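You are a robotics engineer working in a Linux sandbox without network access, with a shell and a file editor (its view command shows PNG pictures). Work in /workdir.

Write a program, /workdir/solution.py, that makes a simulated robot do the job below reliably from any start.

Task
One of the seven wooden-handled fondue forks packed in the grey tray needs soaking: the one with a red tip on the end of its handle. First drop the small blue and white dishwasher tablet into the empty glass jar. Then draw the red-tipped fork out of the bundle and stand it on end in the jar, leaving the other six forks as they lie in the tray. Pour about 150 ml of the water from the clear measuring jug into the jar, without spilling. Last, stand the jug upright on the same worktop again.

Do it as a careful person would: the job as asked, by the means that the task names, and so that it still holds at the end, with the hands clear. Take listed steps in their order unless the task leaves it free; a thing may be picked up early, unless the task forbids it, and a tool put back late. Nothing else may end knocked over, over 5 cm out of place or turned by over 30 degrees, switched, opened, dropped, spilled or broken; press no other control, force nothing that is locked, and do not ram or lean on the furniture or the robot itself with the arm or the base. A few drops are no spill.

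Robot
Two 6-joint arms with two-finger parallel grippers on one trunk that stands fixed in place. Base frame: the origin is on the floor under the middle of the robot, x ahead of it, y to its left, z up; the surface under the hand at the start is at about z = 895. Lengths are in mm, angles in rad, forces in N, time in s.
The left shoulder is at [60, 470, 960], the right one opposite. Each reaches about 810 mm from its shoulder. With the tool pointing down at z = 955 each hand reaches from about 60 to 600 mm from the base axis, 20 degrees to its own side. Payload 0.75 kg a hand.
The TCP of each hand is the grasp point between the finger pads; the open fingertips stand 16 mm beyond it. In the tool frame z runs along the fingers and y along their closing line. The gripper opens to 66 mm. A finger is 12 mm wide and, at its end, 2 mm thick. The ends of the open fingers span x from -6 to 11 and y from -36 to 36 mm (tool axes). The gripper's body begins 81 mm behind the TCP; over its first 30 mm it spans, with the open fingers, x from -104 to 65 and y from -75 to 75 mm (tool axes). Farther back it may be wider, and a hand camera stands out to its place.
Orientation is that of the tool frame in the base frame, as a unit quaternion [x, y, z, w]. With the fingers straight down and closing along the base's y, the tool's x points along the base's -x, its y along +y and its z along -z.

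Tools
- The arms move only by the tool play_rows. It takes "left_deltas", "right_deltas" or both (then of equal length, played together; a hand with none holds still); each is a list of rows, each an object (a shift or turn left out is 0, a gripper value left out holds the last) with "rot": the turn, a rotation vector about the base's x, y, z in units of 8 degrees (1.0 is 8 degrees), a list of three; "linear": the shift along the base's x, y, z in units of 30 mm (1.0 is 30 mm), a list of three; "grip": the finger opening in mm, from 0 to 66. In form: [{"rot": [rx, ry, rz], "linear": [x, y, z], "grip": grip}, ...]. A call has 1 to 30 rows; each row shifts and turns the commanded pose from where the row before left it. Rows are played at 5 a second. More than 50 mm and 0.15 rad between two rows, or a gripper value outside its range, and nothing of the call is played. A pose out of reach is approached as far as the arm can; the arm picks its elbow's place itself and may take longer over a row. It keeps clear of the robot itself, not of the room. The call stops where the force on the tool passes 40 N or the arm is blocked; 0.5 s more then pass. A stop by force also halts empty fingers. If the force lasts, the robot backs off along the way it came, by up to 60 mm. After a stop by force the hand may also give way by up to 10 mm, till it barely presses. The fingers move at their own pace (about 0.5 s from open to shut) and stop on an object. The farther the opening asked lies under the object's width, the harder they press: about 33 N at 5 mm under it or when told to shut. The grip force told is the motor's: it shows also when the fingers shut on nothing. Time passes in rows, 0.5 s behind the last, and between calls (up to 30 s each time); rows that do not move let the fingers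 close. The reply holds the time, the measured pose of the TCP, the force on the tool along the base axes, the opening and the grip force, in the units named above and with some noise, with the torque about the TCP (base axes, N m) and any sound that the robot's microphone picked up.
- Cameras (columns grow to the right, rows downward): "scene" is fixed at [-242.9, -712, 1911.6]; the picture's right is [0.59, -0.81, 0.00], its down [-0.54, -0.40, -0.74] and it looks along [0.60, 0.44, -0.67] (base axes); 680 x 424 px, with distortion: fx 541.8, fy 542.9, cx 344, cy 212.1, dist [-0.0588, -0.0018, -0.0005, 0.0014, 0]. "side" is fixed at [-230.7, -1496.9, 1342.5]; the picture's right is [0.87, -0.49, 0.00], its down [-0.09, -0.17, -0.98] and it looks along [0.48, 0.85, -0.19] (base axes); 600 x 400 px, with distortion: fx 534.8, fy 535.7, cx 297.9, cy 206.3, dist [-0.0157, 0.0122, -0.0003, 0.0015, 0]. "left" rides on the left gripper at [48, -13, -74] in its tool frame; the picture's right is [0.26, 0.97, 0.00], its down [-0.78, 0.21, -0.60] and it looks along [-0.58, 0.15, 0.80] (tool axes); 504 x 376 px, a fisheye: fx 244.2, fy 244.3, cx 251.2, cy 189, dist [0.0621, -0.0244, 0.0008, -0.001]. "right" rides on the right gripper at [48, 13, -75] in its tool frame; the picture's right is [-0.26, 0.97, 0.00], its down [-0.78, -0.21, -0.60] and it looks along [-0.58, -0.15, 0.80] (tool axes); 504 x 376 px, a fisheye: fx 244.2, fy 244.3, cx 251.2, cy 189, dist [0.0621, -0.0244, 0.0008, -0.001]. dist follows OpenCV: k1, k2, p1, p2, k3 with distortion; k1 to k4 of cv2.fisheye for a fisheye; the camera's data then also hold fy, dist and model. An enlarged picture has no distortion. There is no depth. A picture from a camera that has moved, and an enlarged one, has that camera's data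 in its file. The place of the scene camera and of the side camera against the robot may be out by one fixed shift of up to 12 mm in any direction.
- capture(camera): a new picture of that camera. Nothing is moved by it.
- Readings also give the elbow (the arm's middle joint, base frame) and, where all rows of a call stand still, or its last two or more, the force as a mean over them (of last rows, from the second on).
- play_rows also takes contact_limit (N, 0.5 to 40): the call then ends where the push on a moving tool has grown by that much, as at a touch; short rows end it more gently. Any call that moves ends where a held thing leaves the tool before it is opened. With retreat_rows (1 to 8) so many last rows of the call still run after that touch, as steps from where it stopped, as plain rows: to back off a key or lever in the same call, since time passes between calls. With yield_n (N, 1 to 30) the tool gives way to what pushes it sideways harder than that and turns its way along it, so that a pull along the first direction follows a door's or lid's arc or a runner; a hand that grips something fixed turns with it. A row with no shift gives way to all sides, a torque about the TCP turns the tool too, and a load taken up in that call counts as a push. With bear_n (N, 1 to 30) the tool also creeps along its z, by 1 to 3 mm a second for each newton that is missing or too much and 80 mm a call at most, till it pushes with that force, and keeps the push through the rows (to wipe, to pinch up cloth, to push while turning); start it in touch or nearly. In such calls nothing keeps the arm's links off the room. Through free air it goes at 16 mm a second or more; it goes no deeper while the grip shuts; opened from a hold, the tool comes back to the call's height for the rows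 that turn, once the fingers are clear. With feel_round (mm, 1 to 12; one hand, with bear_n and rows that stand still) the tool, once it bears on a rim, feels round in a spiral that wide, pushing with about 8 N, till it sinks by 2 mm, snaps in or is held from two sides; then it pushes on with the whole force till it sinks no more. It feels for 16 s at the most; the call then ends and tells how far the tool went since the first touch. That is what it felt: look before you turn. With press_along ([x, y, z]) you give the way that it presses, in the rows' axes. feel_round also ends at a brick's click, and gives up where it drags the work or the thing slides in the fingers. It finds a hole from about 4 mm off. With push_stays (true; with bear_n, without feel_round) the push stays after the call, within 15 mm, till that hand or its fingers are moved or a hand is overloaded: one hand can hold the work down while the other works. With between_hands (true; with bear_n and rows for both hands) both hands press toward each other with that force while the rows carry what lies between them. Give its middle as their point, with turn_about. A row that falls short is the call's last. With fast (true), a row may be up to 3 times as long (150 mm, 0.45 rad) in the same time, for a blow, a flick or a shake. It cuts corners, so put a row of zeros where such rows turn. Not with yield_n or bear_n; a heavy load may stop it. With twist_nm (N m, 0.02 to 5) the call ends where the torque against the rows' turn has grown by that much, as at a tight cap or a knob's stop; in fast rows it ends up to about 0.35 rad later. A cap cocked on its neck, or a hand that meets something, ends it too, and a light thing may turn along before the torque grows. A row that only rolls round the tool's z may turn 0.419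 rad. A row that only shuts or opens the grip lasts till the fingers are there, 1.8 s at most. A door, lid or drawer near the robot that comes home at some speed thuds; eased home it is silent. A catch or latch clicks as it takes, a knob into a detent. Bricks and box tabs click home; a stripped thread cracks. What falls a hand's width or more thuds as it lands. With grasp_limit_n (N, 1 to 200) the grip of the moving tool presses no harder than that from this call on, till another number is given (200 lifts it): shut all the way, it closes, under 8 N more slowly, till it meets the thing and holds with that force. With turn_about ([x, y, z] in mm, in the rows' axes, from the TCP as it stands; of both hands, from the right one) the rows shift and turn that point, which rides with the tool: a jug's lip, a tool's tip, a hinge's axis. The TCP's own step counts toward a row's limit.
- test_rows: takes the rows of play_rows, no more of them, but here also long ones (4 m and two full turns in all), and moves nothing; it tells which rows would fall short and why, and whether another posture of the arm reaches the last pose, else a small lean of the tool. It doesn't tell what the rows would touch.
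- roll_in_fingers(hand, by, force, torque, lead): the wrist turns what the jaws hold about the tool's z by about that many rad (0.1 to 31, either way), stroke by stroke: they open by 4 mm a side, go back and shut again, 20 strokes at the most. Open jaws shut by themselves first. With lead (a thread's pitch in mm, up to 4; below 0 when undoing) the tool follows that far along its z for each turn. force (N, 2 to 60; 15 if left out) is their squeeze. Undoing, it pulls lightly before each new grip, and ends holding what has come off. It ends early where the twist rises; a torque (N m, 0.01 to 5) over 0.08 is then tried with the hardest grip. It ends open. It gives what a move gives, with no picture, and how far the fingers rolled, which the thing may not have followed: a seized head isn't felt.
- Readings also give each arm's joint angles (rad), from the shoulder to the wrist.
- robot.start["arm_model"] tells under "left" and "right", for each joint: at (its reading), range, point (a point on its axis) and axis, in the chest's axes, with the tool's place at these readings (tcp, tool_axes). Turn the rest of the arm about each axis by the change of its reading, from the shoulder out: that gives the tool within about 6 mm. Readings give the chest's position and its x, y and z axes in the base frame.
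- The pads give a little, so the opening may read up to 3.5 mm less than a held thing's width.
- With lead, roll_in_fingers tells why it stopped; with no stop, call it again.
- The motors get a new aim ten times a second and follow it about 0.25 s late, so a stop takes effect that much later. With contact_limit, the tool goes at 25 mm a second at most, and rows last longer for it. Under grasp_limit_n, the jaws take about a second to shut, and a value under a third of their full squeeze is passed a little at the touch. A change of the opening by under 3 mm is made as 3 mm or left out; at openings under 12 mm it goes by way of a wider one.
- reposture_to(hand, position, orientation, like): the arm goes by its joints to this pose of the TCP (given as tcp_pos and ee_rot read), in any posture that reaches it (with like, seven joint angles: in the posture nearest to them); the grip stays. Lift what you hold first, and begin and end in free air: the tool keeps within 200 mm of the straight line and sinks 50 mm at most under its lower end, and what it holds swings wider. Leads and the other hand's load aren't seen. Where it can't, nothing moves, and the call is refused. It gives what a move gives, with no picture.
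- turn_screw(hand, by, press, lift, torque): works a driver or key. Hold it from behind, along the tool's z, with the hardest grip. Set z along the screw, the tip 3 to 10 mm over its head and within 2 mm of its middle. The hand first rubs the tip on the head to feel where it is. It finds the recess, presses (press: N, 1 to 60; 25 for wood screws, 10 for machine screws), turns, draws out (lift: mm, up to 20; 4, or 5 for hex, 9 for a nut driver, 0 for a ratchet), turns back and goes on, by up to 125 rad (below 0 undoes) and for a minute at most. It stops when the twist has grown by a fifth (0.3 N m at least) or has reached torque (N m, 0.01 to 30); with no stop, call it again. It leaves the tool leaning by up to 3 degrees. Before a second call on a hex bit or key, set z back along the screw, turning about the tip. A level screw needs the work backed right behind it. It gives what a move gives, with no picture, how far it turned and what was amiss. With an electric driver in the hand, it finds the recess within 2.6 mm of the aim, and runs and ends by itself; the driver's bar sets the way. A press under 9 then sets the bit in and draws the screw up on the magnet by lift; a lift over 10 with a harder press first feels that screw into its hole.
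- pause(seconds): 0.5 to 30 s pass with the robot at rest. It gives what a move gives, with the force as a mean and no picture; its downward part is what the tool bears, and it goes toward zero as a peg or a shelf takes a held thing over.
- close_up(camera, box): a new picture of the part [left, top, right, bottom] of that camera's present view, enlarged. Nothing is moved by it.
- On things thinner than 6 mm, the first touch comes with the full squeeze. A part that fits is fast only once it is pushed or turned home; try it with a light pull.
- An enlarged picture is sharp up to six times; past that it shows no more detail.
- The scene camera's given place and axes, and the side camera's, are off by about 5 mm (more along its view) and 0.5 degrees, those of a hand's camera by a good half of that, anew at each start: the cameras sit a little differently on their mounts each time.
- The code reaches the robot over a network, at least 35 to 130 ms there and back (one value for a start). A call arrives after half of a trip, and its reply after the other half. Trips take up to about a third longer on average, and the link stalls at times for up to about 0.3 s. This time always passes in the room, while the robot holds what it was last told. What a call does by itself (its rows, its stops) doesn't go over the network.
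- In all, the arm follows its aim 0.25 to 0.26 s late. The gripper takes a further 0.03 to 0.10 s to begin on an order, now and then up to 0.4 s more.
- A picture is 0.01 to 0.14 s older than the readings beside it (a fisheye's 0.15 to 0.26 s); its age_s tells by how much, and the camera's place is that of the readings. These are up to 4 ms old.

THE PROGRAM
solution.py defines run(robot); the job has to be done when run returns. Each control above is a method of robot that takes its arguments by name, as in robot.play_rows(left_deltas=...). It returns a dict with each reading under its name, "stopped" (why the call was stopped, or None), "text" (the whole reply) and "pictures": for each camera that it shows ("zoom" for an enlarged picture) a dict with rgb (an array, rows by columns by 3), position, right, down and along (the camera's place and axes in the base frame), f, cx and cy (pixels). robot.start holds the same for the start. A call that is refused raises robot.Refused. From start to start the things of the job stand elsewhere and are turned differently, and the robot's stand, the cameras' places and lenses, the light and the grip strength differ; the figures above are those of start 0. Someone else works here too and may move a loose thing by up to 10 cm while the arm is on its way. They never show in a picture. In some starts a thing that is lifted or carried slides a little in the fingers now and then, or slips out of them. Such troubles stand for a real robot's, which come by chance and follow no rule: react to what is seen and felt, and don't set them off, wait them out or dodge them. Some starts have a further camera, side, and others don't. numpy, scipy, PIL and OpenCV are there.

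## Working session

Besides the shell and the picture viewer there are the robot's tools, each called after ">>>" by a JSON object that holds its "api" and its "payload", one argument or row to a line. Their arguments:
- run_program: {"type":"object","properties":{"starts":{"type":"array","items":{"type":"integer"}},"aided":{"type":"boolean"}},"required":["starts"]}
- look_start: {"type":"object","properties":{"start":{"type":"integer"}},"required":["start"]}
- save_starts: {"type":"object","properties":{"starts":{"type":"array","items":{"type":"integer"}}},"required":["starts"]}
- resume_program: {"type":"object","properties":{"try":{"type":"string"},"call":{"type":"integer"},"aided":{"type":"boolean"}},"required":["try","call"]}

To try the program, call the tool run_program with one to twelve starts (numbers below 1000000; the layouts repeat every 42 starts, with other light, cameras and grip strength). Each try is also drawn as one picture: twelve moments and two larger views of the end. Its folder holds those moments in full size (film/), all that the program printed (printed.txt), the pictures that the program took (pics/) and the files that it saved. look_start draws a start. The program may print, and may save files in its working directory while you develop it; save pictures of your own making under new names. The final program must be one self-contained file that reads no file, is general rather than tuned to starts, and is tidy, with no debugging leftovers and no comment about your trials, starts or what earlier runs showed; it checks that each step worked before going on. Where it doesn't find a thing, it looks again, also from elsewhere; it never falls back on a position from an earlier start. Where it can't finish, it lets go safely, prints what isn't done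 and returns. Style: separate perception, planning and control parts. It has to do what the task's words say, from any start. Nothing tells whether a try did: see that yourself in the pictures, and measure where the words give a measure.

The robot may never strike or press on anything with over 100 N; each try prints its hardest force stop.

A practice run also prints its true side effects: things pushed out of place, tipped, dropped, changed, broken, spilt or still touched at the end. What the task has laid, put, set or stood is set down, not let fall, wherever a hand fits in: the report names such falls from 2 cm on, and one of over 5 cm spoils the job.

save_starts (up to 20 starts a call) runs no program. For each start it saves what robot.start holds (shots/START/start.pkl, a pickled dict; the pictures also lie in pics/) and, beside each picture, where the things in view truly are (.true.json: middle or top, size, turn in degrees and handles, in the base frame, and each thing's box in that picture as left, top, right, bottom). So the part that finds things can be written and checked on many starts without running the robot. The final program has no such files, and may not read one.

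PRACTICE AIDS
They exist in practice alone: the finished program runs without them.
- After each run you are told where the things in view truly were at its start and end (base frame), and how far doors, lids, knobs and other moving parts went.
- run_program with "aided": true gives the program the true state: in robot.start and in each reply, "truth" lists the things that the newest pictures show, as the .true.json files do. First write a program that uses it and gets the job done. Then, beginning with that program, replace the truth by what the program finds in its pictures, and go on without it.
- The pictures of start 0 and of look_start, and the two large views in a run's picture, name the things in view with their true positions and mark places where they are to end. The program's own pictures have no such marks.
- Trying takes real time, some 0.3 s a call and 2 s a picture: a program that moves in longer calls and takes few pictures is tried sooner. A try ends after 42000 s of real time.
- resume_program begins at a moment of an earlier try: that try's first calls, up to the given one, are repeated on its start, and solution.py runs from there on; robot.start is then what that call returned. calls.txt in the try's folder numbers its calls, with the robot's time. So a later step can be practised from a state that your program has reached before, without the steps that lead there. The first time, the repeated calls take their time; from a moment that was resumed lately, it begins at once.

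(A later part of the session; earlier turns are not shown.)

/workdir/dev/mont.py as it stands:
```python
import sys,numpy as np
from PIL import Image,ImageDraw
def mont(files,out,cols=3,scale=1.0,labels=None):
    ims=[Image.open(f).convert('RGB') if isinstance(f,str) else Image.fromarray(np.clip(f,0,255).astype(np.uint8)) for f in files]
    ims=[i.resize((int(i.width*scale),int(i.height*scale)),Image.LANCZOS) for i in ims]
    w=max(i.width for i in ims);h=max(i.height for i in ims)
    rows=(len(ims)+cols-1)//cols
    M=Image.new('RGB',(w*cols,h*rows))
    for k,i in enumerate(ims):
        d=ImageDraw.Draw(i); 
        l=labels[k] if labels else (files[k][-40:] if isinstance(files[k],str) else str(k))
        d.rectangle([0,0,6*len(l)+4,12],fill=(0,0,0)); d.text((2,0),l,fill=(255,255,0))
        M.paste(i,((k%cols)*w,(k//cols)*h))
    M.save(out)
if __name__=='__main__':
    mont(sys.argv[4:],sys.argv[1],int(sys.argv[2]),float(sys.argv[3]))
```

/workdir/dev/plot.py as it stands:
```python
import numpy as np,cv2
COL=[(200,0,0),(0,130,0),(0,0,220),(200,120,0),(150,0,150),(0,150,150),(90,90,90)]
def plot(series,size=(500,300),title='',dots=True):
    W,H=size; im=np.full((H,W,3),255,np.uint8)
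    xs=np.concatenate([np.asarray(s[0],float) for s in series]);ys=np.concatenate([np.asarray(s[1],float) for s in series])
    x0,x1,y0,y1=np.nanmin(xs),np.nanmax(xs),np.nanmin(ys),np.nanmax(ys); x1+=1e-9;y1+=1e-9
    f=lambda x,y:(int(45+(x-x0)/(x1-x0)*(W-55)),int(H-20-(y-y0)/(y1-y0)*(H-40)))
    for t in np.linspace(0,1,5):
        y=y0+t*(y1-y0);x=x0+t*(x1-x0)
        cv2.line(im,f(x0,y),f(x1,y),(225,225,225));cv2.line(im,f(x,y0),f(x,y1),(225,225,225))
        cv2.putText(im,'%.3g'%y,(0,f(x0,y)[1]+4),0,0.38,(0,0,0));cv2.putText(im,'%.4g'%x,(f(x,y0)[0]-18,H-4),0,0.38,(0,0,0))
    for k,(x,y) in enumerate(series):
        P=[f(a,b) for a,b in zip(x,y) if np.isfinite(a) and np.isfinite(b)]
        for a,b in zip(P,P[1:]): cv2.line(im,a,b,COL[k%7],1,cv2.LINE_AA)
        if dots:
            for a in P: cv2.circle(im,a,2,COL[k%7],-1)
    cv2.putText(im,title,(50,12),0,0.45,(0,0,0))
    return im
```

```bash
cd /workdir && cat parts/g_plans.py
```

```text
# ======================================================================================
# Planning: which hand takes each thing, how, and how it brings it to the jar
# ======================================================================================

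PAD = np.array([3.5, 0.0, 9.0])  # the middle of the fingertips' pads, in the tool frame
FORK_HOLD = 45.0  # from the red tip
FORK_OPENING, HANDLE_OPENING, RIM_OPENING = 16.0, 30.0, 30.0
JUG_LIP = np.array([48.0, 0.0, JUG_HEIGHT])
CARRY_HEIGHT = 85.0
# Bearing and pitch of the fingers on the jug's handle, in degrees; the more from the side, the less it can swivel in them
POURING_HOLDS = [(80, 20), (80, 30), (80, 40), (90, 20), (90, 30), (90, 40), (100, 20), (100, 30)]
CARRYING_HOLDS = POURING_HOLDS + [(75, 26), (75, 35), (68, 28), (68, 40)]
# The jug's tilt in degrees, and how far its lip is then short of the jar's middle and over the jar's rim
POURING_ARC = np.array([(0, 75, 95), (20, 55, 85), (40, 28, 58), (52, 14, 36), (62, 10, 27), (82, 10, 17), (100, 10, 17)], float)


class Scene:
    """Where the things of the job are thought to be; a thing in a hand or in the jar is None."""

    def __init__(self, arms, front, covered, tablet, fork, jar, jug):
        self.arms, self.tablet, self.fork, self.jar, self.jug = arms, tablet, fork, jar, jug
        self.tablet_in_jar = self.fork_in_jar = None
        self.failures = []  # (arm, grasp) of the attempts at the present step that went wrong
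        cells = map_cells(Room.CELL)
        for T, x, radius in ((jar, 0, 65), (jug, 0, 72), (jug, -75, 35), (tablet, 0, 30)):
            if T is not None:
                covered = covered & (np.linalg.norm(cells - apply(T, x * X)[:2], axis=-1) > radius)
        self.room = Room(front, covered & (cells[..., 0] > front))

    def other(self, arm):
        return next(other for other in self.arms if other is not arm)

    def against(self, arm, grasp):
        """The handicap of a hand and a grasp that have failed before."""
        return sum(0.3 + 0.6 * np.allclose(grasp, failed, atol=0.05) for used, failed in self.failures if used is arm)

    def space(self, arm, opening, held=NO_BALLS, without=(), low=False):
        """The free space of an arm, leaving out the things named in without."""
        vessels, bodies, other = [], [], self.other(arm)
        if "other arm" not in without:
            bodies.append(Figure(other, 66, other.held).whole(other.q))
        if "jar" not in without:
            vessels.append((self.jar, 44, JAR_HEIGHT))
        if "fork" not in without and self.fork_in_jar is not None:
            bodies.append(placed(self.jar @ self.fork_in_jar, FORK_BALLS))
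        if "jug" not in without and not (arm.burdened or other.burdened):
            vessels.append((self.jug, 48, JUG_HEIGHT))
            bodies.append(placed(self.jug, JUG_BALLS[-len(HANDLE_BALLS) - 1:]))
        return Space(Figure(arm, opening, held), self.room, vessels, bodies, low)


def merit(space, poses, least=6.0, enough=30.0):
    """For candidates (..., k, 4, 4) of k poses in a row: 0 to 2 for room and ease; minus infinity if impossible."""
    q = space.figure.kinematics.solve(poses)
    easy = ease(space.figure.kinematics, q).min(-1)
    good = (easy > 0.08) & (np.abs(np.diff(q, axis=-2)).max((-1, -2), initial=0) < 0.9)
    clear = np.full(easy.shape, -1.0)
    clear[good] = space.clearance(q[good].reshape(-1, 6)).reshape(-1, q.shape[-2]).min(-1)
    return np.where(clear > least, easy + np.minimum(clear, enough) / enough, -np.inf)


def best(choices):
    """The choice with the highest merit, which each holds first, without that; None if all are impossible."""
    choices = [choice for choice in choices if np.isfinite(choice[0])]
    return max(choices, key=lambda choice: choice[0])[1:] if choices else None


def pinch(R, point):
    """The tool's pose with its pads on a point."""
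    return pose(R, np.asarray(point, float) - R @ PAD)


def backed(T, distance):
    return shifted(T, -distance * T[:3, 2])


def tablet_grasps(tablet):
    """(tool in the tablet's frame, width between the fingers, handicap), for the face that it lies on."""
    up = np.argmax(np.abs(tablet[2, :3]))
    for across in {0, 1, 2} - {up}:
        for yaw in np.arctan2(tablet[1, across], tablet[0, across]) + np.array([-90, 90]) * DEG:
            for lean in np.array([0, 15, -15, 30, -30, 45, 55]) * DEG:
                height = max(7 * np.cos(lean) + 5 * abs(np.sin(lean)) + 2 - TABLET_SIZE[up] / 2, 0)
                G = pinch(tool_facing(yaw, lean), tablet[:3, 3] + height * Z)
                yield inverse(tablet) @ G, TABLET_SIZE[across], 0.4 * (across == 0) + 0.4 * abs(lean)


def plan_tablet(scene):
    """The arm, its grasp and the tablet's width in it. Only as a last resort do the fingers go in among other things."""
    choices = []
    for arm in scene.arms:
        if plan_drop(scene, arm) is not None:
            for grasp, width, handicap in tablet_grasps(scene.tablet):
                G = scene.tablet @ grasp
                poses = np.array([G, backed(G, 60), shifted(G, 90 * Z)])
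                free, among = [merit(scene.space(arm, opening, without=["other arm"], low=True), poses, 2, 15) for opening in (width + 16, None)]
                choices.append((max(free, among - 3) - handicap - scene.against(arm, grasp), arm, grasp, width))
    return best(choices)


def drop_poses(jar, R):
    """Over the jar's mouth, and in it; leaning fingers reach past the middle, so that they stay off the rim."""
    return np.array([pinch(R, apply(jar, (JAR_HEIGHT + up) * Z) + R[:, 2] * [8, 8, 0]) for up in (55, -3)])


def plan_drop(scene, arm):
    """How the tool is turned over the jar."""
    leans, yaws = grid([0, -180], [50, 180], 15).T * DEG
    turns = [tool_facing(yaw, lean) for yaw, lean in zip(yaws, leans)]
    poses = np.array([drop_poses(scene.jar, R) for R in turns])
    scores = merit(scene.space(arm, None, without=["other arm"]), poses) - 0.6 * leans
    scores -= 0.1 * np.abs(np.nan_to_num(arm.kinematics.solve(poses[:, 0])[:, 5]))
    return turns[np.argmax(scores)] if np.isfinite(scores.max()) else None


def fork_grasp(fork, angle):
    """The tool in the fork's frame, its fingers at an angle to the fork and the red tip in its camera's view."""
    depth = min(apply(fork, FORK_HOLD * Z)[2] - TOP - 1, 10) - 7 * np.sin(angle) - 5 * abs(np.cos(angle))
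    return pinch(tool_axes(np.cos(angle) * Z - np.sin(angle) * Y, -X), FORK_HOLD * Z - depth * Y)


def fork_poses(fork, grasp):
    """The tool where it looks at the fork, just over the grasp, and in the grasp."""
    G = fork @ grasp
    return np.array([shifted(G, 65 * Z - 35 * fork[:3, 2]), shifted(G, 24 * Z), G])


def standing_poses(jar, foot, lean, tilt_in):
    """The fork on its way into the jar, till its prongs are on the place foot and it leans by lean (vectors)."""
    poses = []
    for share, height in ((0, JAR_HEIGHT + 22), (0, JAR_HEIGHT - 15), (0.4, 60), (1, foot[2])):
        R = rotation(np.cross(Z, share * lean + (1 - share) * tilt_in * min(height / 110, 1))) @ np.diag([1, -1, -1])
        poses.append(pose(R, jar[:3, 3] + [*share * foot[:2], height] - FORK_LENGTH * R[:, 2]))
    return np.array(poses)


def plan_standing(scene, arm, grasp, holds):
    """The merit and the tool's poses that stand the fork, held with grasp, on one of the footholds in the jar."""
    toward_arm = unit((arm.kinematics.shoulder - scene.jar[:3, 3]) * [1, 1, 0])
    poses, handicaps = [], []
    for handicap, foot in holds:
        lean = -unit([*foot[:2], 0]) * np.arctan2(np.hypot(*foot[:2]) + JAR_MOUTH - 9, JAR_HEIGHT - foot[2])
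        for tilt in np.array([0, 12, 24]) * DEG:
            forks = standing_poses(scene.jar, foot, lean, tilt * toward_arm)
            for roll in np.arange(0, 360, 15) * DEG:
                tools = forks @ pose(rotation(roll * Z)) @ grasp
                poses.append([*tools, backed(tools[-1], 45)])
                handicaps.append(handicap + tilt)
    scores = merit(scene.space(arm, FORK_OPENING, without=["other arm", "fork"]), np.array(poses)) - handicaps
    return scores.max(), poses[np.argmax(scores)]


def plan_fork(scene, holds):
    """The arm and its grasp."""
    choices = []
    for arm in scene.arms:
        for angle, handicap in ((45, 3.0), (55, 1.5), (65, 0.3), (75, 0.0), (85, 0.0), (95, 0.1)):  # steep fingers fit best
            grasp = fork_grasp(scene.fork, angle * DEG)
            poses = fork_poses(scene.fork, grasp)
            score = min(merit(scene.space(arm, None, without=["other arm"], low=True), poses, 0, 15),
                        merit(scene.space(arm, FORK_OPENING, without=["other arm"]), shifted(poses[-1], CARRY_HEIGHT * Z)[None]))
            if np.isfinite(score):
                score += plan_standing(scene, arm, grasp, holds)[0]
                choices.append((score - handicap - scene.against(arm, grasp), arm, grasp))
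    return best(choices)


def handle_grasp(bearing, pitch):
    """The tool in the jug's frame, with the straight part of the handle well between the fingers."""
    R = tool_facing(bearing, np.pi / 2 - pitch)
    return shifted(pinch(R, [-87, 0, 78]), 16 * R[:, 2])


def handle_grasps(angles):
    return np.array([handle_grasp(side * bearing, pitch) for side in (-1, 1) for bearing, pitch in np.array(angles) * DEG])


def withdrawn(T, distance):
    """The tool on its way out of a grasp of the jug; flat fingers first leave the handle's loop on a level."""
    along, T = T[..., :3, 2], T.copy()
    first = np.where(along[..., 2:] > -0.72, unit(along * [1, 1, 0]), along)
    T[..., :3, 3] -= min(distance, 30) * first + max(distance - 30, 0) * along
    return T


def rim_grasps():
    """The tool in the jug's frame, one finger inside the wall and one outside, clear of spout and handle."""
    grasps = []
    for place in np.array([40, 65, 90, 115, 140, -40, -65, -90, -115, -140]) * DEG:
        for side in (-1, 1):
            for lean in np.array([20, 40]) * DEG:
                R = tool_facing(place + side * np.pi / 2, lean)
                grasps.append(shifted(pinch(R, 46 * heading(place) + (JUG_HEIGHT - 10) * Z), 14 * R[:, 2]))
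    return np.array(grasps)


def by_handle(grasp):
    return grasp[0, 3] < -60


def firmness(grasp):
    """The handle from the side is the best hold, and on the rim steep fingers are."""
    return 0.3 - 4 * max(grasp[0, 2] - 0.17, 0) if by_handle(grasp) else -2 * (1 + grasp[2, 2])


def sagged(grasp):
    """A grasp of the jug once its weight has turned it in the pads."""
    return turned(grasp, -5 * DEG * unit(np.cross(grasp[:3, 3], Z)), grasp[:3, 3])


def pouring_pose(jar, direction, tilt):
    """The jug with its lip over the jar, its spout pointing in a direction, at a tilt."""
    short, over = [np.interp(tilt / DEG, POURING_ARC[:, 0], POURING_ARC[:, k]) for k in (1, 2)]
    R = rotation(direction * Z) @ rotation(tilt * Y)
    return pose(R, jar[:3, 3] + (JAR_HEIGHT + over) * Z - short * heading(direction) - R @ JUG_LIP)


POUR_DIRECTIONS = np.arange(0, 360, 15) * DEG


def pouring_merits(scene, arm, grasp):
    """The merit of pouring in each of the directions with the jug held in a grasp."""
    tilts = np.array([0, 20, 40, 55, 70, 80, 90]) * DEG
    poses = np.array([[pouring_pose(scene.jar, direction, tilt) for tilt in tilts] for direction in POUR_DIRECTIONS]) @ grasp
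    held = placed(inverse(grasp), JUG_BALLS)
    return np.minimum(merit(scene.space(arm, 10, held, without=["other arm", "jug", "jar"]), poses, 10),
                      merit(scene.space(arm, 10, without=["other arm", "jug"]), poses, 15))


def taking_merits(scene, arm, jugs, grasps, opening, least=4.0):
    """The merit of each grasp of the jug at each of some poses, from the approach to the lift."""
    G = jugs[:, None] @ grasps
    poses = np.stack([withdrawn(G, 65), withdrawn(G, 30), G, pose(p=CARRY_HEIGHT * Z) @ G], 2)
    return merit(scene.space(arm, opening, without=["other arm", "jug"], low=True), poses, least, 20)


def free_places(scene, near, within):
    """Places on the bare worktop, well off its edge, where the jug can stand and be turned."""
    places = near + grid([-within] * 2, [within + 1] * 2, 30)
    tall = scene.room.distance(on_top(places, 70))
    return places[(scene.room.bare_around(places) > 60) & (tall > 85) & (places[:, 0] > scene.room.front + 90)
                  & (np.linalg.norm(places - scene.jar[:2, 3], axis=1) > 135)]


def carrying_route(scene, arm, grasp, start, goal):
    """Joint angles that carry the jug, upright, from one pose to another; or None."""
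    space = scene.space(arm, 10, placed(inverse(grasp), JUG_BALLS), without=["jug"])

    def joints(states):
        T = np.tile(np.eye(4), (len(states), 1, 1))
        T[:, :3, :3], T[:, :3, 3] = Kinematics.about(2, states[:, 3]), states[:, :3]
        return arm.kinematics.solve(T @ grasp)

    turn = wrap(yaw_of(goal) - yaw_of(start))
    for way in (turn, turn - 2 * np.pi * np.sign(turn)):
        a, b = np.r_[start[:3, 3], yaw_of(start)], np.r_[goal[:3, 3], yaw_of(start) + way]
        low, high = np.minimum(a, b) - [220, 120, 0, 0.8], np.maximum(a, b) + [60, 120, 150, 0.8]
        path = space.route(a, b, low, high, np.array([1, 1, 1, 130]), joints)
        if path is not None:
            return path
    return None


def find_pourers(scene):
    """(merit for each direction, arm, grasp) of all handle grasps with which the jar can be filled, the best first."""
    pourers = [(pouring_merits(scene, arm, grasp) - 0.5 * abs(grasp[0, 2]), arm, grasp)
               for arm in scene.arms for grasp in handle_grasps(POURING_HOLDS)]
    return sorted((pourer for pourer in pourers if pourer[0].max() > 0.4), key=lambda pourer: -pourer[0].max())


Pour = namedtuple("Pour", "worth arm grasp jug direction")
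Restaging = namedtuple("Restaging", "arm grasp opening place")


def joint_worth(taking, pouring):
    """Of two merits that both are needed, the lesser counts twice."""
    return taking + pouring + np.minimum(taking, pouring)


def plan_pour(scene, pourers, least):
    """How to take the jug as it stands and pour with it; None if nothing has the least merit."""
    pours = []
    for pouring, arm, grasp in pourers:
        taking = taking_merits(scene, arm, scene.jug[None], grasp[None], HANDLE_OPENING)[0, 0]
        if taking > least and pouring.max() > 0.8 * least:
            worth = joint_worth(taking, pouring.max()) - scene.against(arm, grasp)
            pours.append(Pour(worth, arm, grasp, scene.jug, POUR_DIRECTIONS[np.argmax(pouring)]))
    for pour in sorted(pours, key=lambda pour: -pour.worth)[:6]:
        lifted, ready = shifted(scene.jug, CARRY_HEIGHT * Z), pouring_pose(scene.jar, pour.direction, 0)
        if carrying_route(scene, pour.arm, pour.grasp, lifted, ready) is not None:
            return pour
    return None


def plan_restaging(scene, pourers, least):
    """How to set the jug where pouring with it has more than the least worth, or else nearer to the hand that can pour; or None."""
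    here = scene.jug[:2, 3]
    jugs = np.array([standing(*place, yaw) for place in free_places(scene, here, 300) for yaw in np.arange(0, 360, 20) * DEG])
    if not (len(jugs) and pourers):
        return None
    top = [pourer for arm in scene.arms for pourer in [pourer for pourer in pourers if pourer[1] is arm][:8]]
    worth = np.max([joint_worth(taking_merits(scene, arm, jugs, grasp[None], HANDLE_OPENING)[:, 0], pouring.max())
                    for pouring, arm, grasp in top], 0)
    nearer = -np.linalg.norm(jugs[:, :2, 3] - pourers[0][1].kinematics.shoulder[:2], axis=1) / 100
    shift = np.linalg.norm(jugs[:, :2, 3] - here, axis=1)
    turn = np.abs(wrap(np.arctan2(jugs[:, 1, 0], jugs[:, 0, 0]) - yaw_of(scene.jug)))
    useful = (worth >= least) & ((shift > 20) | (turn > 15 * DEG))
    jugs, worth = jugs[useful], np.where(np.isfinite(worth), worth - shift / 600 - 0.1 * turn, nearer)[useful]
    choices = []
    for arm in scene.arms:
        for grasps, opening in ((handle_grasps(CARRYING_HOLDS), HANDLE_OPENING), (rim_grasps(), RIM_OPENING)):
            taking = taking_merits(scene, arm, scene.jug[None], grasps, opening)[0]
            for k in np.argsort(-taking)[:min(np.isfinite(taking).sum(), 10)]:
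                scores = np.minimum(taking_merits(scene, arm, jugs, grasps[k][None], opening)[:, 0], taking[k])
                scores += worth + firmness(grasps[k]) - scene.against(arm, grasps[k])
                choices += [(scores[j], Restaging(arm, grasps[k], opening, jugs[j])) for j in np.argsort(-scores)[:2] if np.isfinite(scores[j])]
    for _, plan in sorted(choices, key=lambda choice: -choice[0])[:10]:
        if carrying_route(scene, plan.arm, plan.grasp, *[shifted(T, CARRY_HEIGHT * Z) for T in (scene.jug, plan.place)]) is not None:
            return plan
    return None


def plan_jug(scene, restagings=0):
    """How the jug is set elsewhere, if that is called for, and how it then pours; either may be None."""
    pourers = find_pourers(scene)
    pour = plan_pour(scene, pourers, 1 / (1 + restagings))
    if pour:
        return None, pour
    pour = plan_pour(scene, pourers, 0.0)
    restaging = plan_restaging(scene, pourers, pour.worth + 0.6 if pour else -np.inf)
    if not restaging:
        return None, pour
    later = copy.copy(scene)
    later.jug = restaging.place
    return restaging, plan_pour(later, pourers, 0.0)


def plan_setting_down(scene, arm, grasp, opening, place):
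    """The pose at which the held jug is set down: the place meant for it, or else the nearest one that will do; or None."""
    spots = [T[:2, 3] for T in (place, scene.jug) if scene.room.bare_around(T[None, :2, 3])[0] > 40 and apart(T, scene.jar) > 110]
    spots += list(free_places(scene, place[:2, 3], 420))
    jugs = np.array([standing(*xy, yaw_of(place) + turn) for xy in spots for turn in np.arange(0, 360, 20) * DEG]).reshape(-1, 4, 4)
    changes = np.array([apart(jug, place) / 80 + 0.15 * abs(wrap(yaw_of(jug) - yaw_of(place))) for jug in jugs])
    changes += 2 * (jugs[:, 0, 3] > scene.room.front + 375)  # not in among the things at the back
    scores = taking_merits(scene, arm, jugs, grasp[None], opening, 0)[:, 0] - changes + 3 * (changes < 1e-6)
    for k in np.argsort(-scores)[:min(np.isfinite(scores).sum(), 20)]:
        if carrying_route(scene, arm, grasp, arm.pose @ inverse(grasp), shifted(jugs[k], CARRY_HEIGHT * Z)) is not None:
            return jugs[k]
    return None


def footholds(scene):
    """(handicap, place on the jar's floor) for the fork's prongs: off the tablet, and so that it leans out of the jug's way."""
    tablet, later, holds = scene.tablet_in_jar, copy.copy(scene), []
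    for direction in np.arange(0, 360, 30) * DEG:
        later.fork_in_jar = leaning_fork(direction, 24 * DEG)
        restaging, pour = plan_jug(later)
        hindrance, choices = 0.3 * wrap(direction - pour.direction) ** 2 - pour.worth if pour else 0, []
        hindrance += 0.9 - firmness(restaging.grasp) if restaging else 0
        for radius in (12, 18, 24, 30):
            foot = (JAR_FLOOR + 3) * Z - radius * heading(direction)
            gap = 6 if radius > 20 else 0
            if tablet is not None:
                gap = min(np.linalg.norm((foot - tablet)[:2]) - TABLET_SIZE[0] / 2 - 6, 6)
            choices.append((hindrance + radius / 60 + 0.1 * (6 - max(gap, -2)), foot + (gap < 2) * TABLET_SIZE[2] * Z))
        holds.append(min(choices, key=lambda hold: hold[0]))
    return holds
```

```bash
cd /workdir && cat parts/p_job.py
```

```text
# ======================================================================================
# Control: the job, step by step
# ======================================================================================

WANTED = 150.0  # ml to pour
JAR_SLACK, JUG_SLACK = 15.0, 25.0  # by how much less it may seem to be, as seen in the jar and as missed in the jug
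ATTEMPTS = 8
MOVED = 12.0  # a thing farther than this from where it was seen has been moved


class Load:
    """What a hand holds: the tool in its frame, the opening that lets it go, where it may be set down, and its shape."""

    def __init__(self, arm, grasp, opening, place, body):
        self.arm, self.opening, self.place, self.body = arm, opening, place, body
        self.grasp = self.first_grasp = grasp

    @property
    def pose(self):
        return self.arm.pose @ inverse(self.grasp)


def need(value, trouble):
    if value is None:
        raise Trouble(trouble)
    return value


class Job:
    def __init__(self, robot):
        self.arms = [Arm(robot, side) for side in ("right", "left")]
        self.eyes = Eyes(robot, self.arms)
        self.scene = None
        self.tablet_dropped = False
        self.stood = None  # how the fork was last known to stand in the jar
        self.home, self.restagings = None, 0  # where the jug stood before it was first lifted, and how often it was set elsewhere
        self.doubted = []  # where a glance has missed the jug; if a whole look finds it there again, that holds
        self.full = self.water = None  # ml in the jug, before any pouring and now
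        self.levels, self.pours = [], 0  # the water levels seen since the last pouring, and how many pourings there were
        self.last_looks = []  # pictures from near by of how the last step ended
        self.chosen = None  # the arm and the grasp of the present attempt

    @property
    def load(self):
        return next((arm.load for arm in self.arms if arm.load), None)

    # ---- moving

    @staticmethod
    def go(arm, route, speed, turn_speed, grip=None):
        """Follow a free way. The joints' friction can pass for a push, so after one stop it goes on slowly."""
        trouble = f"the {arm.side} arm finds no free way"
        try:
            arm.follow(need(route(), trouble), speed, turn_speed, grip)
        except Stopped as stop:
            print("Going on slowly:", stop)  #DBG
            arm.follow(need(route(), trouble), speed / 3, turn_speed / 3, grip)

    def travel(self, arm, goal, opening, grip=None):
        """Go to joint angles or a pose."""
        q, space = goal if goal.ndim == 1 else arm.kinematics.solve(goal), self.scene.space(arm, opening, arm.held)
        if np.isnan(q).any() or space.clearance(arm.q[None])[0] < -5:
            raise Trouble(f"the {arm.side} arm cannot set out")
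        self.go(arm, lambda: space.joint_route(arm.q, q), *((120, 0.45) if arm.load else (180, 0.55)), grip)

    def park(self, arm):
        q = Eyes.posture(arm, *Eyes.PARK)
        if np.abs(q - arm.q).max() > 0.1:
            self.travel(arm, q, arm.opening)
        if arm.opening < 60:
            arm.grip(66)

    def carry_jug(self, goal):
        load = self.load
        self.go(load.arm, lambda: carrying_route(self.scene, load.arm, load.grasp, load.pose, goal), 80, 0.35)

    def pick_up(self, load, least, most):
        """Shut the fingers and lift; the opening has to stay between least and most."""
        arm, start = load.arm, load.arm.pose
        if not least < arm.grip(0) < most:
            print("      missed", arm.opening)  #DBG
            self.back_off(arm, load.opening, start)
            raise Trouble("the fingers missed their hold")
        arm.load, arm.holding = load, True
        seq = [arm.opening]  #DBG
        for height, speed in ((22, 30), (CARRY_HEIGHT, 60)):
            arm.straight(shifted(start, height * Z), speed)
            seq.append(arm.opening); height > 30 and print("      opening", seq)  #DBG
            if not least < arm.opening < most:
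                print("      opening", seq)  #DBG
                self.lower(start @ inverse(load.grasp))
                raise Trouble("the hold did not bear")

    def let_go(self, opening):
        arm = self.load.arm
        arm.load, arm.holding = None, False
        arm.grip(opening)

    def back_off(self, arm, opening, T):
        """Open the fingers and draw them out from round a thing, by way of the pose in which they lie free of it."""
        arm.grip(opening)
        arm.settle(T, 3, 3)
        arm.straight(withdrawn(T, 30), speed=40)
        arm.settle(withdrawn(T, 65), 8)

    def lower(self, place):
        """Bring the load down on a place under it, let go and back off."""
        load, arm = self.load, self.load.arm
        short = arm.creep(place @ load.grasp, -Z, 7, 8)
        print("   put down", place[:2, 3].round(), round(short, 1))  #DBG
        self.let_go(load.opening)
        slid = np.clip(arm.pose[2, 3] - (place @ load.first_grasp)[2, 3], 0, 25 * (load.body is JUG_BALLS))
        self.back_off(arm, load.opening, shifted(arm.pose, -slid * Z))

    def put_down(self):
        """Set what is held on its place, or the jug near it, and back off."""
        scene, load, arm, place = self.scene, self.load, self.load.arm, self.load.place
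        self.park(scene.other(arm))
        if arm.burdened:
            place = plan_setting_down(scene, arm, load.grasp, load.opening, place)
            if place is None:
                load.grasp = load.first_grasp
                place = need(plan_setting_down(scene, arm, load.grasp, load.opening, load.place), "there is no room for the jug")
            scene.jug = place
            self.carry_jug(shifted(place, CARRY_HEIGHT * Z))
        else:
            self.travel(arm, shifted(place, CARRY_HEIGHT * Z) @ load.grasp, arm.opening)
        arm.straight(shifted(place, 25 * Z) @ load.grasp)
        arm.settle(shifted(place, 25 * Z) @ load.grasp, 3, 2)
        self.lower(place)

    def recover(self):
        """From wherever a step broke off: get the hands clear, put down what is held, and park."""
        for arm in self.arms:
            arm.holding = False
            arm.wait(0.5)
            if arm.load and arm.opening < arm.EMPTY:
                self.let_go(arm.opening)
            space = self.scene.space(arm, arm.opening, arm.held, without=["other arm"])
            for _ in range(6):
                if space.clearance(arm.q[None])[0] > 8 or ease(arm.kinematics, arm.q) < 0.05:
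                    break
                arm.straight(shifted(arm.pose, 30 * Z) if arm.load else withdrawn(arm.pose, 30), speed=40)
        if self.load:
            self.put_down()
        for arm in self.arms:
            self.park(arm)

    # ---- looking

    def take_in(self, cameras):
        """Make the scene anew from pictures of the whole worktop; tells what is not to be seen, if anything."""
        covers = [Cover(camera) for camera in cameras]
        jar, jug = find_vessels(cameras, covers)
        if jar is None:
            return "the jar or the jug"
        in_jar = tablet_in(jar, cameras)
        tablet = None if self.tablet_dropped else find_tablet(cameras, jar, 0.6 if in_jar is None else 0.8)
        fork = find_fork(cameras)
        stood = standing_fork(jar, cameras, fork, self.stood)
        self.stood = self.stood if stood is None else stood
        scene = self.scene = Scene(self.arms, *covered_cells(covers, Room.CELL), tablet, fork, jar, jug)
        scene.tablet_in_jar, scene.fork_in_jar = in_jar, stood
        self.tablet_dropped = self.tablet_dropped or (tablet is None and in_jar is not None)
        self.levels += jug_levels(jug, cameras)
        self.water = jug_volume(np.median(self.levels)) if self.levels else self.water
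        print("   found", [None if T is None else T[:2, 3].round().tolist() for T in (scene.tablet, scene.fork, jar, jug)], round(yaw_of(jug) / DEG), "in jar", scene.tablet_in_jar is not None, scene.fork_in_jar is not None, "water", self.water and round(self.water))  #DBG
        missing = {"the tablet": tablet is None and not self.tablet_dropped, "the water": self.water is None,
                   "the red-tipped fork": scene.fork is None and scene.fork_in_jar is None}
        return next((name for name, lost in missing.items() if lost), None)

    def tour(self, places):
        """The pictures that both hands take from those of some places that are free."""
        cameras = []
        for arm in self.arms:
            for place in places:
                q = Eyes.posture(arm, *place)
                if self.scene is None:
                    arm.follow([q])
                elif self.scene.space(arm, 66).clearance(q[None])[0] > 25:
                    self.travel(arm, q, 66)
                cameras += self.eyes.from_hand(arm)
            if self.scene is None:
                arm.follow([Eyes.posture(arm, *place) for place in (Eyes.SURVEY[0], Eyes.PARK)])
            self.park(arm)
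        return cameras

    def look_over(self):
        """Find all things, from above and with both hands; where one is missing, from further places too."""
        if self.scene is None:
            cameras = self.eyes.survey()
        else:
            for arm in self.arms:
                self.park(arm)
            cameras = self.eyes.whole_worktop() + self.tour(Eyes.SURVEY)
        cameras, self.last_looks = cameras + self.last_looks, []
        missing = self.take_in(cameras) and self.take_in(cameras + self.tour(Eyes.FURTHER))
        if missing:
            raise Trouble(f"{missing} is nowhere to be seen")

    def post(self, worker, poses, sights, across=None):
        """Bring the free hand to where it can watch the worker at the jar; returns its arm."""
        q = need(plan_post(self.scene, worker, poses, sights, across), "the jar cannot be watched from anywhere")
        self.travel(self.scene.other(worker), q, 66)
        return self.scene.other(worker)

    def look_at_jar(self, watcher):
        """Find the jar anew; tells how far it is from where it was thought to be."""
        scene, last = self.scene, self.scene.jar
        centre = apply(last, 65 * Z)
        cameras = self.eyes.from_hand(watcher, centre, 100) + self.eyes.from_above(centre, 190)
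        scene.jar = need(refind_vessel(jar_outline, last, scene.jug, cameras), "the jar is not to be seen")
        return apart(scene.jar, last)

    # ---- the tablet

    def take_tablet(self):
        tablet = self.scene.tablet
        arm, grasp, width = need(plan_tablet(self.scene), "the tablet is out of reach")
        self.chosen = arm, grasp
        self.travel(arm, shifted(tablet @ grasp, 90 * Z), width + 16, grip=width + 16)
        arm.straight(backed(tablet @ grasp, 60))
        for back in (24, 0):
            cameras = self.eyes.from_hand(arm, tablet[:3, 3], 50)
            tablet = refind_tablet(tablet, cameras)
            if tablet is None:
                self.last_looks = cameras[:1]
                raise Moved("tablet")
            G = backed(tablet @ grasp, back)
            arm.creep(G, G[:3, 2], 12)
        self.pick_up(Load(arm, grasp, width + 16, tablet, TABLET_BALLS), width - 5, width + 5)

    def drop_tablet(self):
        self.take_tablet()
        scene, arm = self.scene, self.load.arm
        for _ in range(ATTEMPTS):
            self.park(scene.other(arm))
            R = need(plan_drop(scene, arm), "the jar is out of reach")
            poses = drop_poses(scene.jar, R)
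            self.travel(arm, poses[0], arm.opening)
            watcher = self.post(arm, poses, poses[:, :3, 3])
            if self.look_at_jar(watcher) > MOVED:
                continue
            over, inside = drop_poses(scene.jar, R)
            arm.creep(inside, -Z, 20, 3)
            if self.look_at_jar(watcher) < 8:
                self.let_go(arm.opening + 9)
                arm.straight(over)
                self.last_looks = self.eyes.from_hand(watcher, apply(scene.jar, 30 * Z), 70)[-1:]
                return
            arm.straight(over)
        raise Trouble("the jar does not stay in its place")

    # ---- the fork

    def take_fork(self, holds):
        fork = self.scene.fork
        arm, grasp = self.chosen = need(plan_fork(self.scene, holds), "the fork is out of reach")
        self.travel(arm, fork_poses(fork, grasp)[0], FORK_OPENING, grip=FORK_OPENING)
        for stage in ("over", "down", "shut"):
            cameras = self.eyes.from_hand(arm, apply(fork, 40 * Z), 60)
            seen = refind_fork(fork, cameras)
            if seen is None or apart(seen, fork) > (MOVED if stage == "over" else 5) or seen[:3, 2] @ fork[:3, 2] < 0.98:
                self.last_looks = cameras[:1]
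                raise Moved("fork")
            print("   fork", stage, arm.side, round(np.arccos(grasp[2, 2]) / DEG), (difference(arm.pose, seen @ grasp)[:3] @ seen[:3, :3]).round(1), round(apart(seen, fork), 1)) if stage == "shut" else None  #DBG
            fork = seen
            _, over, G = fork_poses(fork, grasp)
            if stage == "over":
                arm.straight(shifted(over, 14 * Z), speed=40)
                arm.creep(over, -Z, 7, 1.2)
            elif stage == "down" and arm.creep(G, -Z, 5, 1.5) > 4.5:
                raise Trouble("the fingers do not get between the forks")
        self.pick_up(Load(arm, grasp, FORK_OPENING, fork, FORK_BALLS), 5, 13)

    def look_at_fork(self, watcher):
        """Find how the fork lies in the fingers now."""
        arm, fork = self.load.arm, self.load.pose
        cameras = self.eyes.from_hand(arm, apply(fork, 45 * Z), 60, trim=False)
        cameras += self.eyes.from_hand(watcher, apply(fork, 60 * Z), 80)
        seen = need(held_fork(fork, cameras), "the red tip is not to be seen in the fingers")
        print("   held", (apply(inverse(fork) @ seen, [[0, 0, 0], [0, 0, FORK_LENGTH]]) - [[0, 0, 0], [0, 0, FORK_LENGTH]]).round(1).tolist())  #DBG
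        self.load.grasp = inverse(seen) @ arm.pose

    def stand_fork(self):
        scene = self.scene
        holds = footholds(scene)
        self.take_fork(holds)
        arm, load = self.load.arm, self.load
        for _ in range(ATTEMPTS):
            self.park(scene.other(arm))
            score, poses = plan_standing(scene, arm, load.grasp, holds)
            if not np.isfinite(score):
                raise Trouble("the fork cannot be brought over the jar")
            last, forks = scene.jar, poses[:4] @ inverse(load.grasp)
            self.travel(arm, poses[0], 10)
            sights = np.concatenate([apply(fork, np.outer([0, 50, 100], Z)) for fork in forks[[0, 3]]])
            watcher = self.post(arm, poses, sights)
            self.look_at_fork(watcher)
            if self.look_at_jar(watcher) < MOVED:
                break
        else:
            raise Trouble("the jar does not stay in its place")
        entry, mouth, middle, down = [shifted(fork, (scene.jar - last)[:3, 3]) @ load.grasp for fork in forks]
        arm.settle(entry, 2.5)
        arm.straight(mouth, speed=40)
        arm.straight(middle, speed=40)
        arm.settle(middle, 3, 2)
        arm.straight(shifted(down, 12 * Z), speed=30)
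        arm.creep(down, -Z, 6, 2.5)
        print("   down", difference(arm.pose, down)[:3].round(1), "prongs", (apply(load.pose, FORK_LENGTH * Z) - scene.jar[:3, 3]).round(1))  #DBG
        self.let_go(FORK_OPENING)
        scene.fork_in_jar = self.stood = inverse(scene.jar) @ down @ inverse(load.grasp)
        arm.grip(44)
        arm.straight(backed(down, 45), speed=40)
        self.park(arm)
        self.last_looks = self.eyes.from_hand(watcher)

    # ---- the jug

    def take_jug(self, arm, grasp, opening, place):
        scene, self.chosen = self.scene, (arm, grasp)
        G, centre = scene.jug @ grasp, apply(scene.jug, [-25, 0, 70])
        self.travel(arm, withdrawn(G, 65), opening, grip=opening)
        for back, goal in ((65, 30), (30, 0)):
            cameras = self.eyes.from_hand(arm, centre, 100, trim=False) + self.eyes.from_above(centre, 170)
            seen = refind_vessel(jug_body_outline, scene.jug, scene.jar, cameras)
            if (seen is None or apart(seen, scene.jug) > MOVED) and all(apart(scene.jug, T) > 5 for T in self.doubted):
                self.doubted.append(scene.jug)
                scene.jug = scene.jug if seen is None else with_handle(seen, cameras)
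                arm.straight(withdrawn(G, 65), speed=40)
                raise Moved("jug")
            arm.creep(withdrawn(G, goal), unit((withdrawn(G, goal) - withdrawn(G, back))[:3, 3]), 12, 2)
        self.pick_up(Load(arm, grasp, opening, place, JUG_BALLS), *((5.5, 13) if by_handle(grasp) else (1.6, 9)))
        self.load.grasp = sagged(grasp)

    def look_at_jug(self, watcher):
        """Find how the jug lies in the fingers now; tells whether it was seen there, and not swung round."""
        load, centre = self.load, apply(self.load.pose, [-20, 0, 70])
        cameras = self.eyes.from_hand(watcher, centre, 105, trim=watcher is not load.arm)[-1:] + self.eyes.from_above(centre, 130)
        seen = held_jug(load.pose, load.arm.pose, cameras)
        if seen is not None:
            load.grasp = inverse(seen) @ load.arm.pose
        return seen is not None and np.linalg.norm(difference(load.grasp, load.first_grasp)[3:]) < 22 * DEG

    def tip(self, direction, tilt, turn_speed):
        """Turn the jug about its lip to a tilt."""
        arm, now = self.load.arm, np.arccos(self.load.pose[2, 2])
        tilts = np.linspace(now, tilt, int(abs(tilt - now) / 0.05) + 2)[1:]
        arm.follow(arm.joints_along([pouring_pose(self.scene.jar, direction, t) @ self.load.grasp for t in tilts]), 150, turn_speed)

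    def dip(self, direction, watcher):
        """Dip briskly to the tilt at which the jug keeps just what is to stay in it; once more if too little arrives."""
        load, beyond, centre = self.load, 2 * DEG, apply(self.scene.jar, 25 * Z)
        for _ in range(2):
            end, self.water = brim_tilt(self.full - WANTED) + beyond, self.full - WANTED
            self.tip(direction, end, 0.3)
            load.arm.wait(2)
            print("   read tilt %.1f of %.1f" % (np.arccos(load.pose[2, 2]) / DEG, end / DEG), "lip", (apply(load.pose, JUG_LIP) - apply(self.scene.jar, JAR_HEIGHT * Z)).round(1))  #DBG
            self.tip(direction, end - 14 * DEG, 0.5)
            load.arm.wait(1.5)
            poured = jar_volume(self.scene.jar, self.eyes.from_hand(watcher, centre, 60)[1:] + self.eyes.from_above(centre, 70))
            print("   in the jar", poured and round(poured))  #DBG
            if poured is None or abs(poured - WANTED) > 60:
                return
            self.water, beyond = self.full - poured, end - brim_tilt(self.full - poured)
            if poured > WANTED - JAR_SLACK:
                return

    def pour(self, direction):
        """Bring the lip over the jar, with the free hand watching, till the water is near it; then pour."""
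        scene, load, arm = self.scene, self.load, self.load.arm
        ready = brim_tilt(self.water) - 8 * DEG
        self.carry_jug(pouring_pose(scene.jar, direction, 0))
        jugs = np.array([pouring_pose(scene.jar, direction, tilt * DEG) for tilt in (0, 30, 55, 70, 88)])
        sights = apply(jugs[2], [(48, 0, 140), (-48, 0, 140), (43, 0, 0), (-43, 0, 0), (45, 0, 70), (-45, 0, 70)])
        watcher = self.post(arm, jugs @ load.grasp, sights, direction)
        try:
            for tilt in (0, 30 * DEG, ready - 8 * DEG, ready):
                if tilt:
                    self.tip(direction, tilt, 0.3)
                if tilt in (0, ready) and self.look_at_jar(watcher) > MOVED:
                    raise Moved("jar")
                if not self.look_at_jug(watcher):
                    raise Trouble("the jug does not lie in the fingers as it should")
                arm.settle(pouring_pose(scene.jar, direction, tilt) @ load.grasp, 2.5)
            if np.linalg.norm(apply(load.pose, JUG_LIP) - apply(pouring_pose(scene.jar, direction, ready), JUG_LIP)) > 9:
                raise Trouble("the jug's lip does not come over the jar")
            print("   water %.0f ready %.1f [%d]" % (self.water, ready / DEG, len(self.eyes.robot.log)))  #DBG
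            self.full, self.levels, self.pours = self.full or self.water, [], self.pours + 1
            self.dip(direction, watcher)
        finally:
            self.tip(direction, 0, 0.4)
        self.look_at_jug(watcher)

    def fill_jar(self):
        """Pour, or else first set the jug where its handle can be taken from the side."""
        scene = self.scene
        self.home = scene.jug if self.home is None else self.home
        restaging, pour = plan_jug(scene, self.restagings)
        if restaging:
            print("   restage", restaging[0].side, restaging[1][:3, 3].round(), restaging[3][:2, 3].round(), round(yaw_of(restaging[3]) / DEG))  #DBG
            self.take_jug(*restaging)
            self.restagings += 1
            self.look_at_jug(restaging.arm)
        elif pour:
            print("   pour", pour.arm.side, pour.grasp[:3, 3].round(), round(pour.direction / DEG), round(pour.worth, 1))  #DBG
            self.take_jug(pour.arm, pour.grasp, HANDLE_OPENING, self.home)
            self.look_at_jug(pour.arm)
            self.pour(pour.direction)
        else:
            raise Trouble("the jug is out of reach")
        self.put_down()

    # ---- the whole

    def still_to_do(self):
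        """The steps whose outcome has not been seen, in their order, each with its words."""
        steps = [(self.tablet_dropped, self.drop_tablet, "dropping the tablet into the jar"),
                 (self.scene and self.scene.fork_in_jar is not None, self.stand_fork, "standing the fork in the jar"),
                 (self.pours > 1 or (self.pours and self.full - self.water > WANTED - JUG_SLACK), self.fill_jar, "pouring the water")]
        return [(step, words) for done, step, words in steps if not done]

    def carry_out(self):
        """After each step, and after each mishap, look at everything and go on from what is seen."""
        tried, failures = Counter(), defaultdict(list)
        self.look_over()
        while self.still_to_do():
            step, words = self.still_to_do()[0]
            tried[words] += 1
            if tried[words] > ATTEMPTS:
                raise Trouble(f"{words} did not succeed")
            print("==", step.__name__, "[%d]" % len(self.eyes.robot.log))  #DBG
            self.scene.failures, self.chosen = failures[words], None
            try:
                step()
            except Trouble as mishap:
                print(f"While {words}: {mishap}.")
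                print("   at [%d]" % len(self.eyes.robot.log))  #DBG
                if self.chosen and (tried[words] > 1 or not isinstance(mishap, Moved)):
                    failures[words].append(self.chosen)
                self.recover()
            self.look_over()


def run(robot):
    job = Job(robot)
    try:
        job.carry_out()
        print(f"Done: the tablet and the fork are in the jar, with about {job.full - job.water:.0f} ml of water.")
    except (Trouble, robot.Refused) as trouble:
        undone = [words for _, words in job.still_to_do()]
        print(f"Given up: {trouble}. Not done: {'; '.join(undone) or 'the last check'}.")
        try:
            if job.scene:
                job.recover()
        except (Trouble, robot.Refused) as trouble:
            print(f"The hands could not be cleared either: {trouble}.")
```

```bash
cd /workdir && cat dev/t_margin.py dev/edit.py dev/rec.py; cat dev/env.py
```

```text
"""Planner margins: every layout with jittered things; prints what fails."""
exec(open('/workdir/dev/env.py').read())
import time
def gn(g): return ('H' if g[2,3]<110 else 'R%d/'%round(np.arctan2(g[1,3],g[0,3])/DEG))+'%d,%d'%(round(np.arctan2(g[1,2],g[0,2])/DEG),round(np.arcsin(-g[2,2])/DEG))
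def jittered(s,rng):
    sc=fake_scene(s); cov=sc.room.covered
    cov=ndimage.shift(cov,rng.integers(-1,2,2)*(rng.random(2)<0.5),order=0,mode='nearest')|cov
    j=lambda T,sg,yaw:nudged(T,np.r_[rng.normal(0,sg,2),0,0,0,rng.normal(0,yaw*DEG)])
    return Scene(sc.arms,sc.room.front+rng.integers(-3,4),cov,j(sc.tablet,2,3),j(sc.fork,2,0.5),j(sc.jar,2.5,0),j(sc.jug,2.5,3))
for s in (map(int,sys.argv[1:]) if sys.argv[1:] else range(42)):
    rng=np.random.default_rng(s); outs=[]; t=time.time()
    for n in range(int(os.environ.get('N',5))):
        sc=jittered(s,rng); out=''
        if plan_tablet(sc) is None: out+='NOTABLET '
        sc.tablet_in_jar=np.r_[rng.uniform(-14,14,2),0]; holds=footholds(sc)
        p=plan_fork(sc,holds)
        if p is None: outs.append(out+'NOFORK'); continue
        poses=plan_standing(sc,*p,holds)[1]; sc.fork_in_jar=inverse(sc.jar)@poses[3]@inverse(p[1])
        out+='[%d] '%round(np.arctan2(*sc.fork_in_jar[1::-1,3])/DEG)
        for k in range(4):
            r,p=plan_jug(sc,k)
            if r is None: break
            out+='%s%s>'%(r[0].side[0],gn(r[1])); sc.jug=nudged(r[3],np.r_[rng.normal(0,3,2),0,0,0,rng.normal(0,4*DEG)])
        outs.append(out+('NOPOUR' if p is None else p.arm.side[0]+gn(p.grasp)+' %.1f'%p.worth))
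    print(s,' | '.join(outs),'%.0fs'%(time.time()-t),flush=True)
def edit(p, pairs):
    s=open(p).read()
    for a,b in pairs:
        assert s.count(a)==1,(a,s.count(a))
        s=s.replace(a,b)
    open(p,'w').write(s)


import pickle as _pickle, gc as _gc, builtins as _b
class _Rec:
    def __init__(s,robot,resume=None):
        s.r=robot; s.Refused=robot.Refused; s.old=[]
        if resume:
            s.old=_pickle.load(open('/workdir/runs/%s/rec.pkl'%resume[0],'rb'))[:resume[1]+1]
            s.log=[s.old.pop(0)]; s.start=s._full(s.log[0][2])
        else:
            s.start=robot.start; s.log=[('start',{},s._strip(robot.start))]
        s.replay=bool(resume)
    def _strip(s,r):
        r=dict(r)
        if 'pictures' in r: r['pictures']={k:dict(p,rgb=cv2.imencode('.png',p['rgb'])[1]) for k,p in r['pictures'].items()}
        return r
    def _full(s,r):
        r=dict(r)
        if 'pictures' in r: r['pictures']={k:dict(p,rgb=cv2.imdecode(p['rgb'],1)) for k,p in r['pictures'].items()}
        return r
    def _fix(s):
        for a in [o for o in _gc.get_objects() if isinstance(o,Arm)]:
            h=a.side; rd=lambda r:pose(Rotation.from_quat(r[h+'_ee_rot']).as_matrix(),r[h+'_tcp_pos']); C=rd(s.start)
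            for n,k,r in s.log[1:]:
                for row in k.get(h+'_deltas',[]):
                    C=nudged(C,np.r_[30*np.array(row.get('linear',[0,0,0])),8*DEG*np.array(row.get('rot',[0,0,0]))])
                if h+'_deltas' in k and r['stopped']: C=rd(r)
            a.command=C
    def __getattr__(s,n):
        def f(**k):
            if s.old:
                e=s.old.pop(0); assert e[0]==n,('replay differs at',len(s.log),e[0],n); s.log.append(e); r=s._full(e[2])
                if not s.old: s._fix(); print('--- live from call',len(s.log))
            else:
                r=getattr(s.r,n)(**k); s.log.append((n,k,s._strip(r)))
            s.last=r; return r
        return f
_run=run
def run(robot):
    r=_Rec(robot,globals().get('RESUME'))
    try: _run(r)
    finally: _pickle.dump(r.log,open('rec.pkl','wb'))
def print(*a):
    t=' '.join(map(str,a)); open('log.txt','a').write(t+'\n')
    if t[:1] not in ' =': _b.print(t)
_SHOTS=[]
def _pack(c): return dict(c.__dict__,rgb=cv2.imencode('.png',c.rgb.clip(0,255).round().astype(np.uint8))[1])
def _spy(name):
    f=globals()[name]
    def g(*a,**k):
        r=f(*a,**k); cams=next(x for x in a if isinstance(x,list) and x and isinstance(x[0],Camera))
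        _SHOTS.append(dict(i=len(_R[0].log),fn=name,cams=[_pack(c) for c in cams],args=[x.__name__ if callable(x) else x for x in a if not isinstance(x,list)],kw=k,res=r)); return r
    globals()[name]=g
for _n in ('find_vessels','refind_vessel','held_jug','held_fork','refind_tablet','refind_fork','jar_volume'): _spy(_n)
_R=[]; _init=_Rec.__init__
def _i(s,*a): _R.append(s); _init(s,*a)
_Rec.__init__=_i
_run2=run
def run(robot):
    try: _run2(robot)
    finally: _pickle.dump(_SHOTS,open('spy.pkl','wb'))
import sys,glob,pickle,json,os
import numpy as np
np.set_printoptions(suppress=True,linewidth=160,precision=2)
sys.path.insert(0,'/workdir/dev')
for _f in sorted(glob.glob('/workdir/parts/*.py')): exec(compile(open(_f).read(),_f,'exec'))
from mont import mont
from plot import plot
def start_of(s): return pickle.load(open(f'/workdir/shots/{s}/start.pkl','rb'))
_st=start_of(0)
KIN={h:Kinematics(_st['arm_model'][h],np.array(_st['chest position'],float)) for h in('left','right')}
def load_rec(run):
    log=pickle.load(open(f'/workdir/runs/{run}/rec.pkl','rb'))
    for n,k,r in log:
        for p in r.get('pictures',{}).values(): p['rgb']=cv2.imdecode(p['rgb'],1)
    return log
def cam_of(d):
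    c=Camera.__new__(Camera); c.screens=NO_BALLS; c.__dict__.update(d); c.rgb=c.rgb.astype(np.float32); return c
def views(run): return [cam_of(d) for d in pickle.load(open(f'/workdir/runs/{run}/views.pkl','rb'))]
SURVEYS=[42,85,129,176,227,273,317,361,409,459]
def layout(s):
    th={}
    for k in (s%42,s%42+42,s%42+84):
      for f in glob.glob(f'/workdir/shots/{k}/pics/*.true.json'):
        for t in json.load(open(f))['things']:
            if t['name']=='right worktop' or 'centre' in t: th.setdefault(t['name'],[]).append(t)
    L={}; g=lambda n:th[n][0]
    t=g('dishwasher tablet'); L['tablet']=np.r_[t['centre'][:2],t['yaw']*DEG]
    L['jar']=np.array(g('empty jar')['centre'][:2])
    t=g('measuring jug'); L['jug']=np.r_[np.array(t['centre'][:2])+23.5*heading(t['yaw']*DEG)[:2],t['yaw']*DEG]
    L['fork']=np.array(g('fondue fork')['centre'][:2]); L['tray']=L['fork']-[0,3]
    w=g('right worktop')['top']; L['x0']=w[0]-200; L['dy']=w[1]+250
    return L
class Replay:
    """Plays a recorded try back to the code, offline."""
    class Refused(Exception): pass
    class End(BaseException): pass
    def __init__(s,run): s.log=load_rec(run); s.start=s.log[0][2]; s.i=0
    def __getattr__(s,n):
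        def f(**k):
            s.i+=1
            if s.i>=len(s.log): raise Replay.End()
            e=s.log[s.i]; assert e[0]==n,(s.i,e[0],n); s.last=e[2]; return e[2]
        return f
class FakeArm:
    held=NO_BALLS; burdened=False
    def __init__(s,h):
        s.side=h; s.kinematics=KIN[h]; s.mount=inverse(pose(Rotation.from_quat(_st[h+'_ee_rot']).as_matrix(),_st[h+'_tcp_pos']))@Camera(_st['pictures'][h]).T
        s.q=Eyes.posture(s,*Eyes.PARK)
def fake_scene(s):
    L=layout(s); front,cov=pickle.load(open('/workdir/runs/018_start459/room.pkl','rb')); c=map_cells(10); R=layout(459)
    cov=cov&~((c[...,0]<front+330)&(c[...,1]<R['dy']+320))&(np.linalg.norm(c-R['jug'][:2]-[30,-10],axis=-1)>85)
    cov=ndimage.shift(cov,[round((L['x0']-280)/10),round((L['dy']+100)/10)],order=0,mode='nearest')
    cov|=(np.abs(c-L['tray'])<[83,128]).all(-1)
    way=np.array([0,-np.cos(7*DEG),-np.sin(7*DEG)])
    return Scene([FakeArm('right'),FakeArm('left')],L['x0'],cov,standing(*L['tablet']+[0,0,np.pi/2],7),pose(tool_axes(way,Z),np.r_[L['fork'],917]-123*way),standing(*L['jar']),standing(*L['jug']))
def spy(run,*fns):
    for s in pickle.load(open(f'/workdir/runs/{run}/spy.pkl','rb')):
        if not fns or s['fn'] in fns:
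            s['cams']=[cam_of(dict(d,rgb=cv2.imdecode(d['rgb'],1))) for d in s['cams']]; yield s
def lines(c,sets):
    im=np.ascontiguousarray(c.rgb.clip(0,255).astype(np.uint8))
    for shape,T,col in sets:
        P=apply(T,shape(apply(inverse(T),c.position))); v=c.shows(P.mean(1))
        for a,b in c.project(P[v]): cv2.line(im,tuple(np.round(a*16).astype(int)),tuple(np.round((a+(b-a)*0.5)*16).astype(int)),col,1,cv2.LINE_AA,4)
    return im
def scene_from(cams,dropped=True):
    import io,contextlib
    j=Job.__new__(Job); j.arms=[FakeArm('right'),FakeArm('left')]; j.tablet_dropped=dropped; j.stood=None; j.levels=[]; j.water=None
    with contextlib.redirect_stdout(io.StringIO()): j.take_in(cams)
    return j.scene
def all_looks(*pats):
    """(name, start, cameras) of recorded look-overs."""
    for p in pats or ('018','032','033','034'):
        for d in sorted(glob.glob(f'/workdir/runs/{p}*')):
            run=d.split('/')[-1]; s=int(run.split('start')[1])
            if os.path.exists(d+'/views.pkl'): yield run,s,views(run)
            elif os.path.exists(d+'/spy.pkl'):
                for x in spy(run,'find_vessels'): yield run+':%d'%x['i'],s,x['cams']
```

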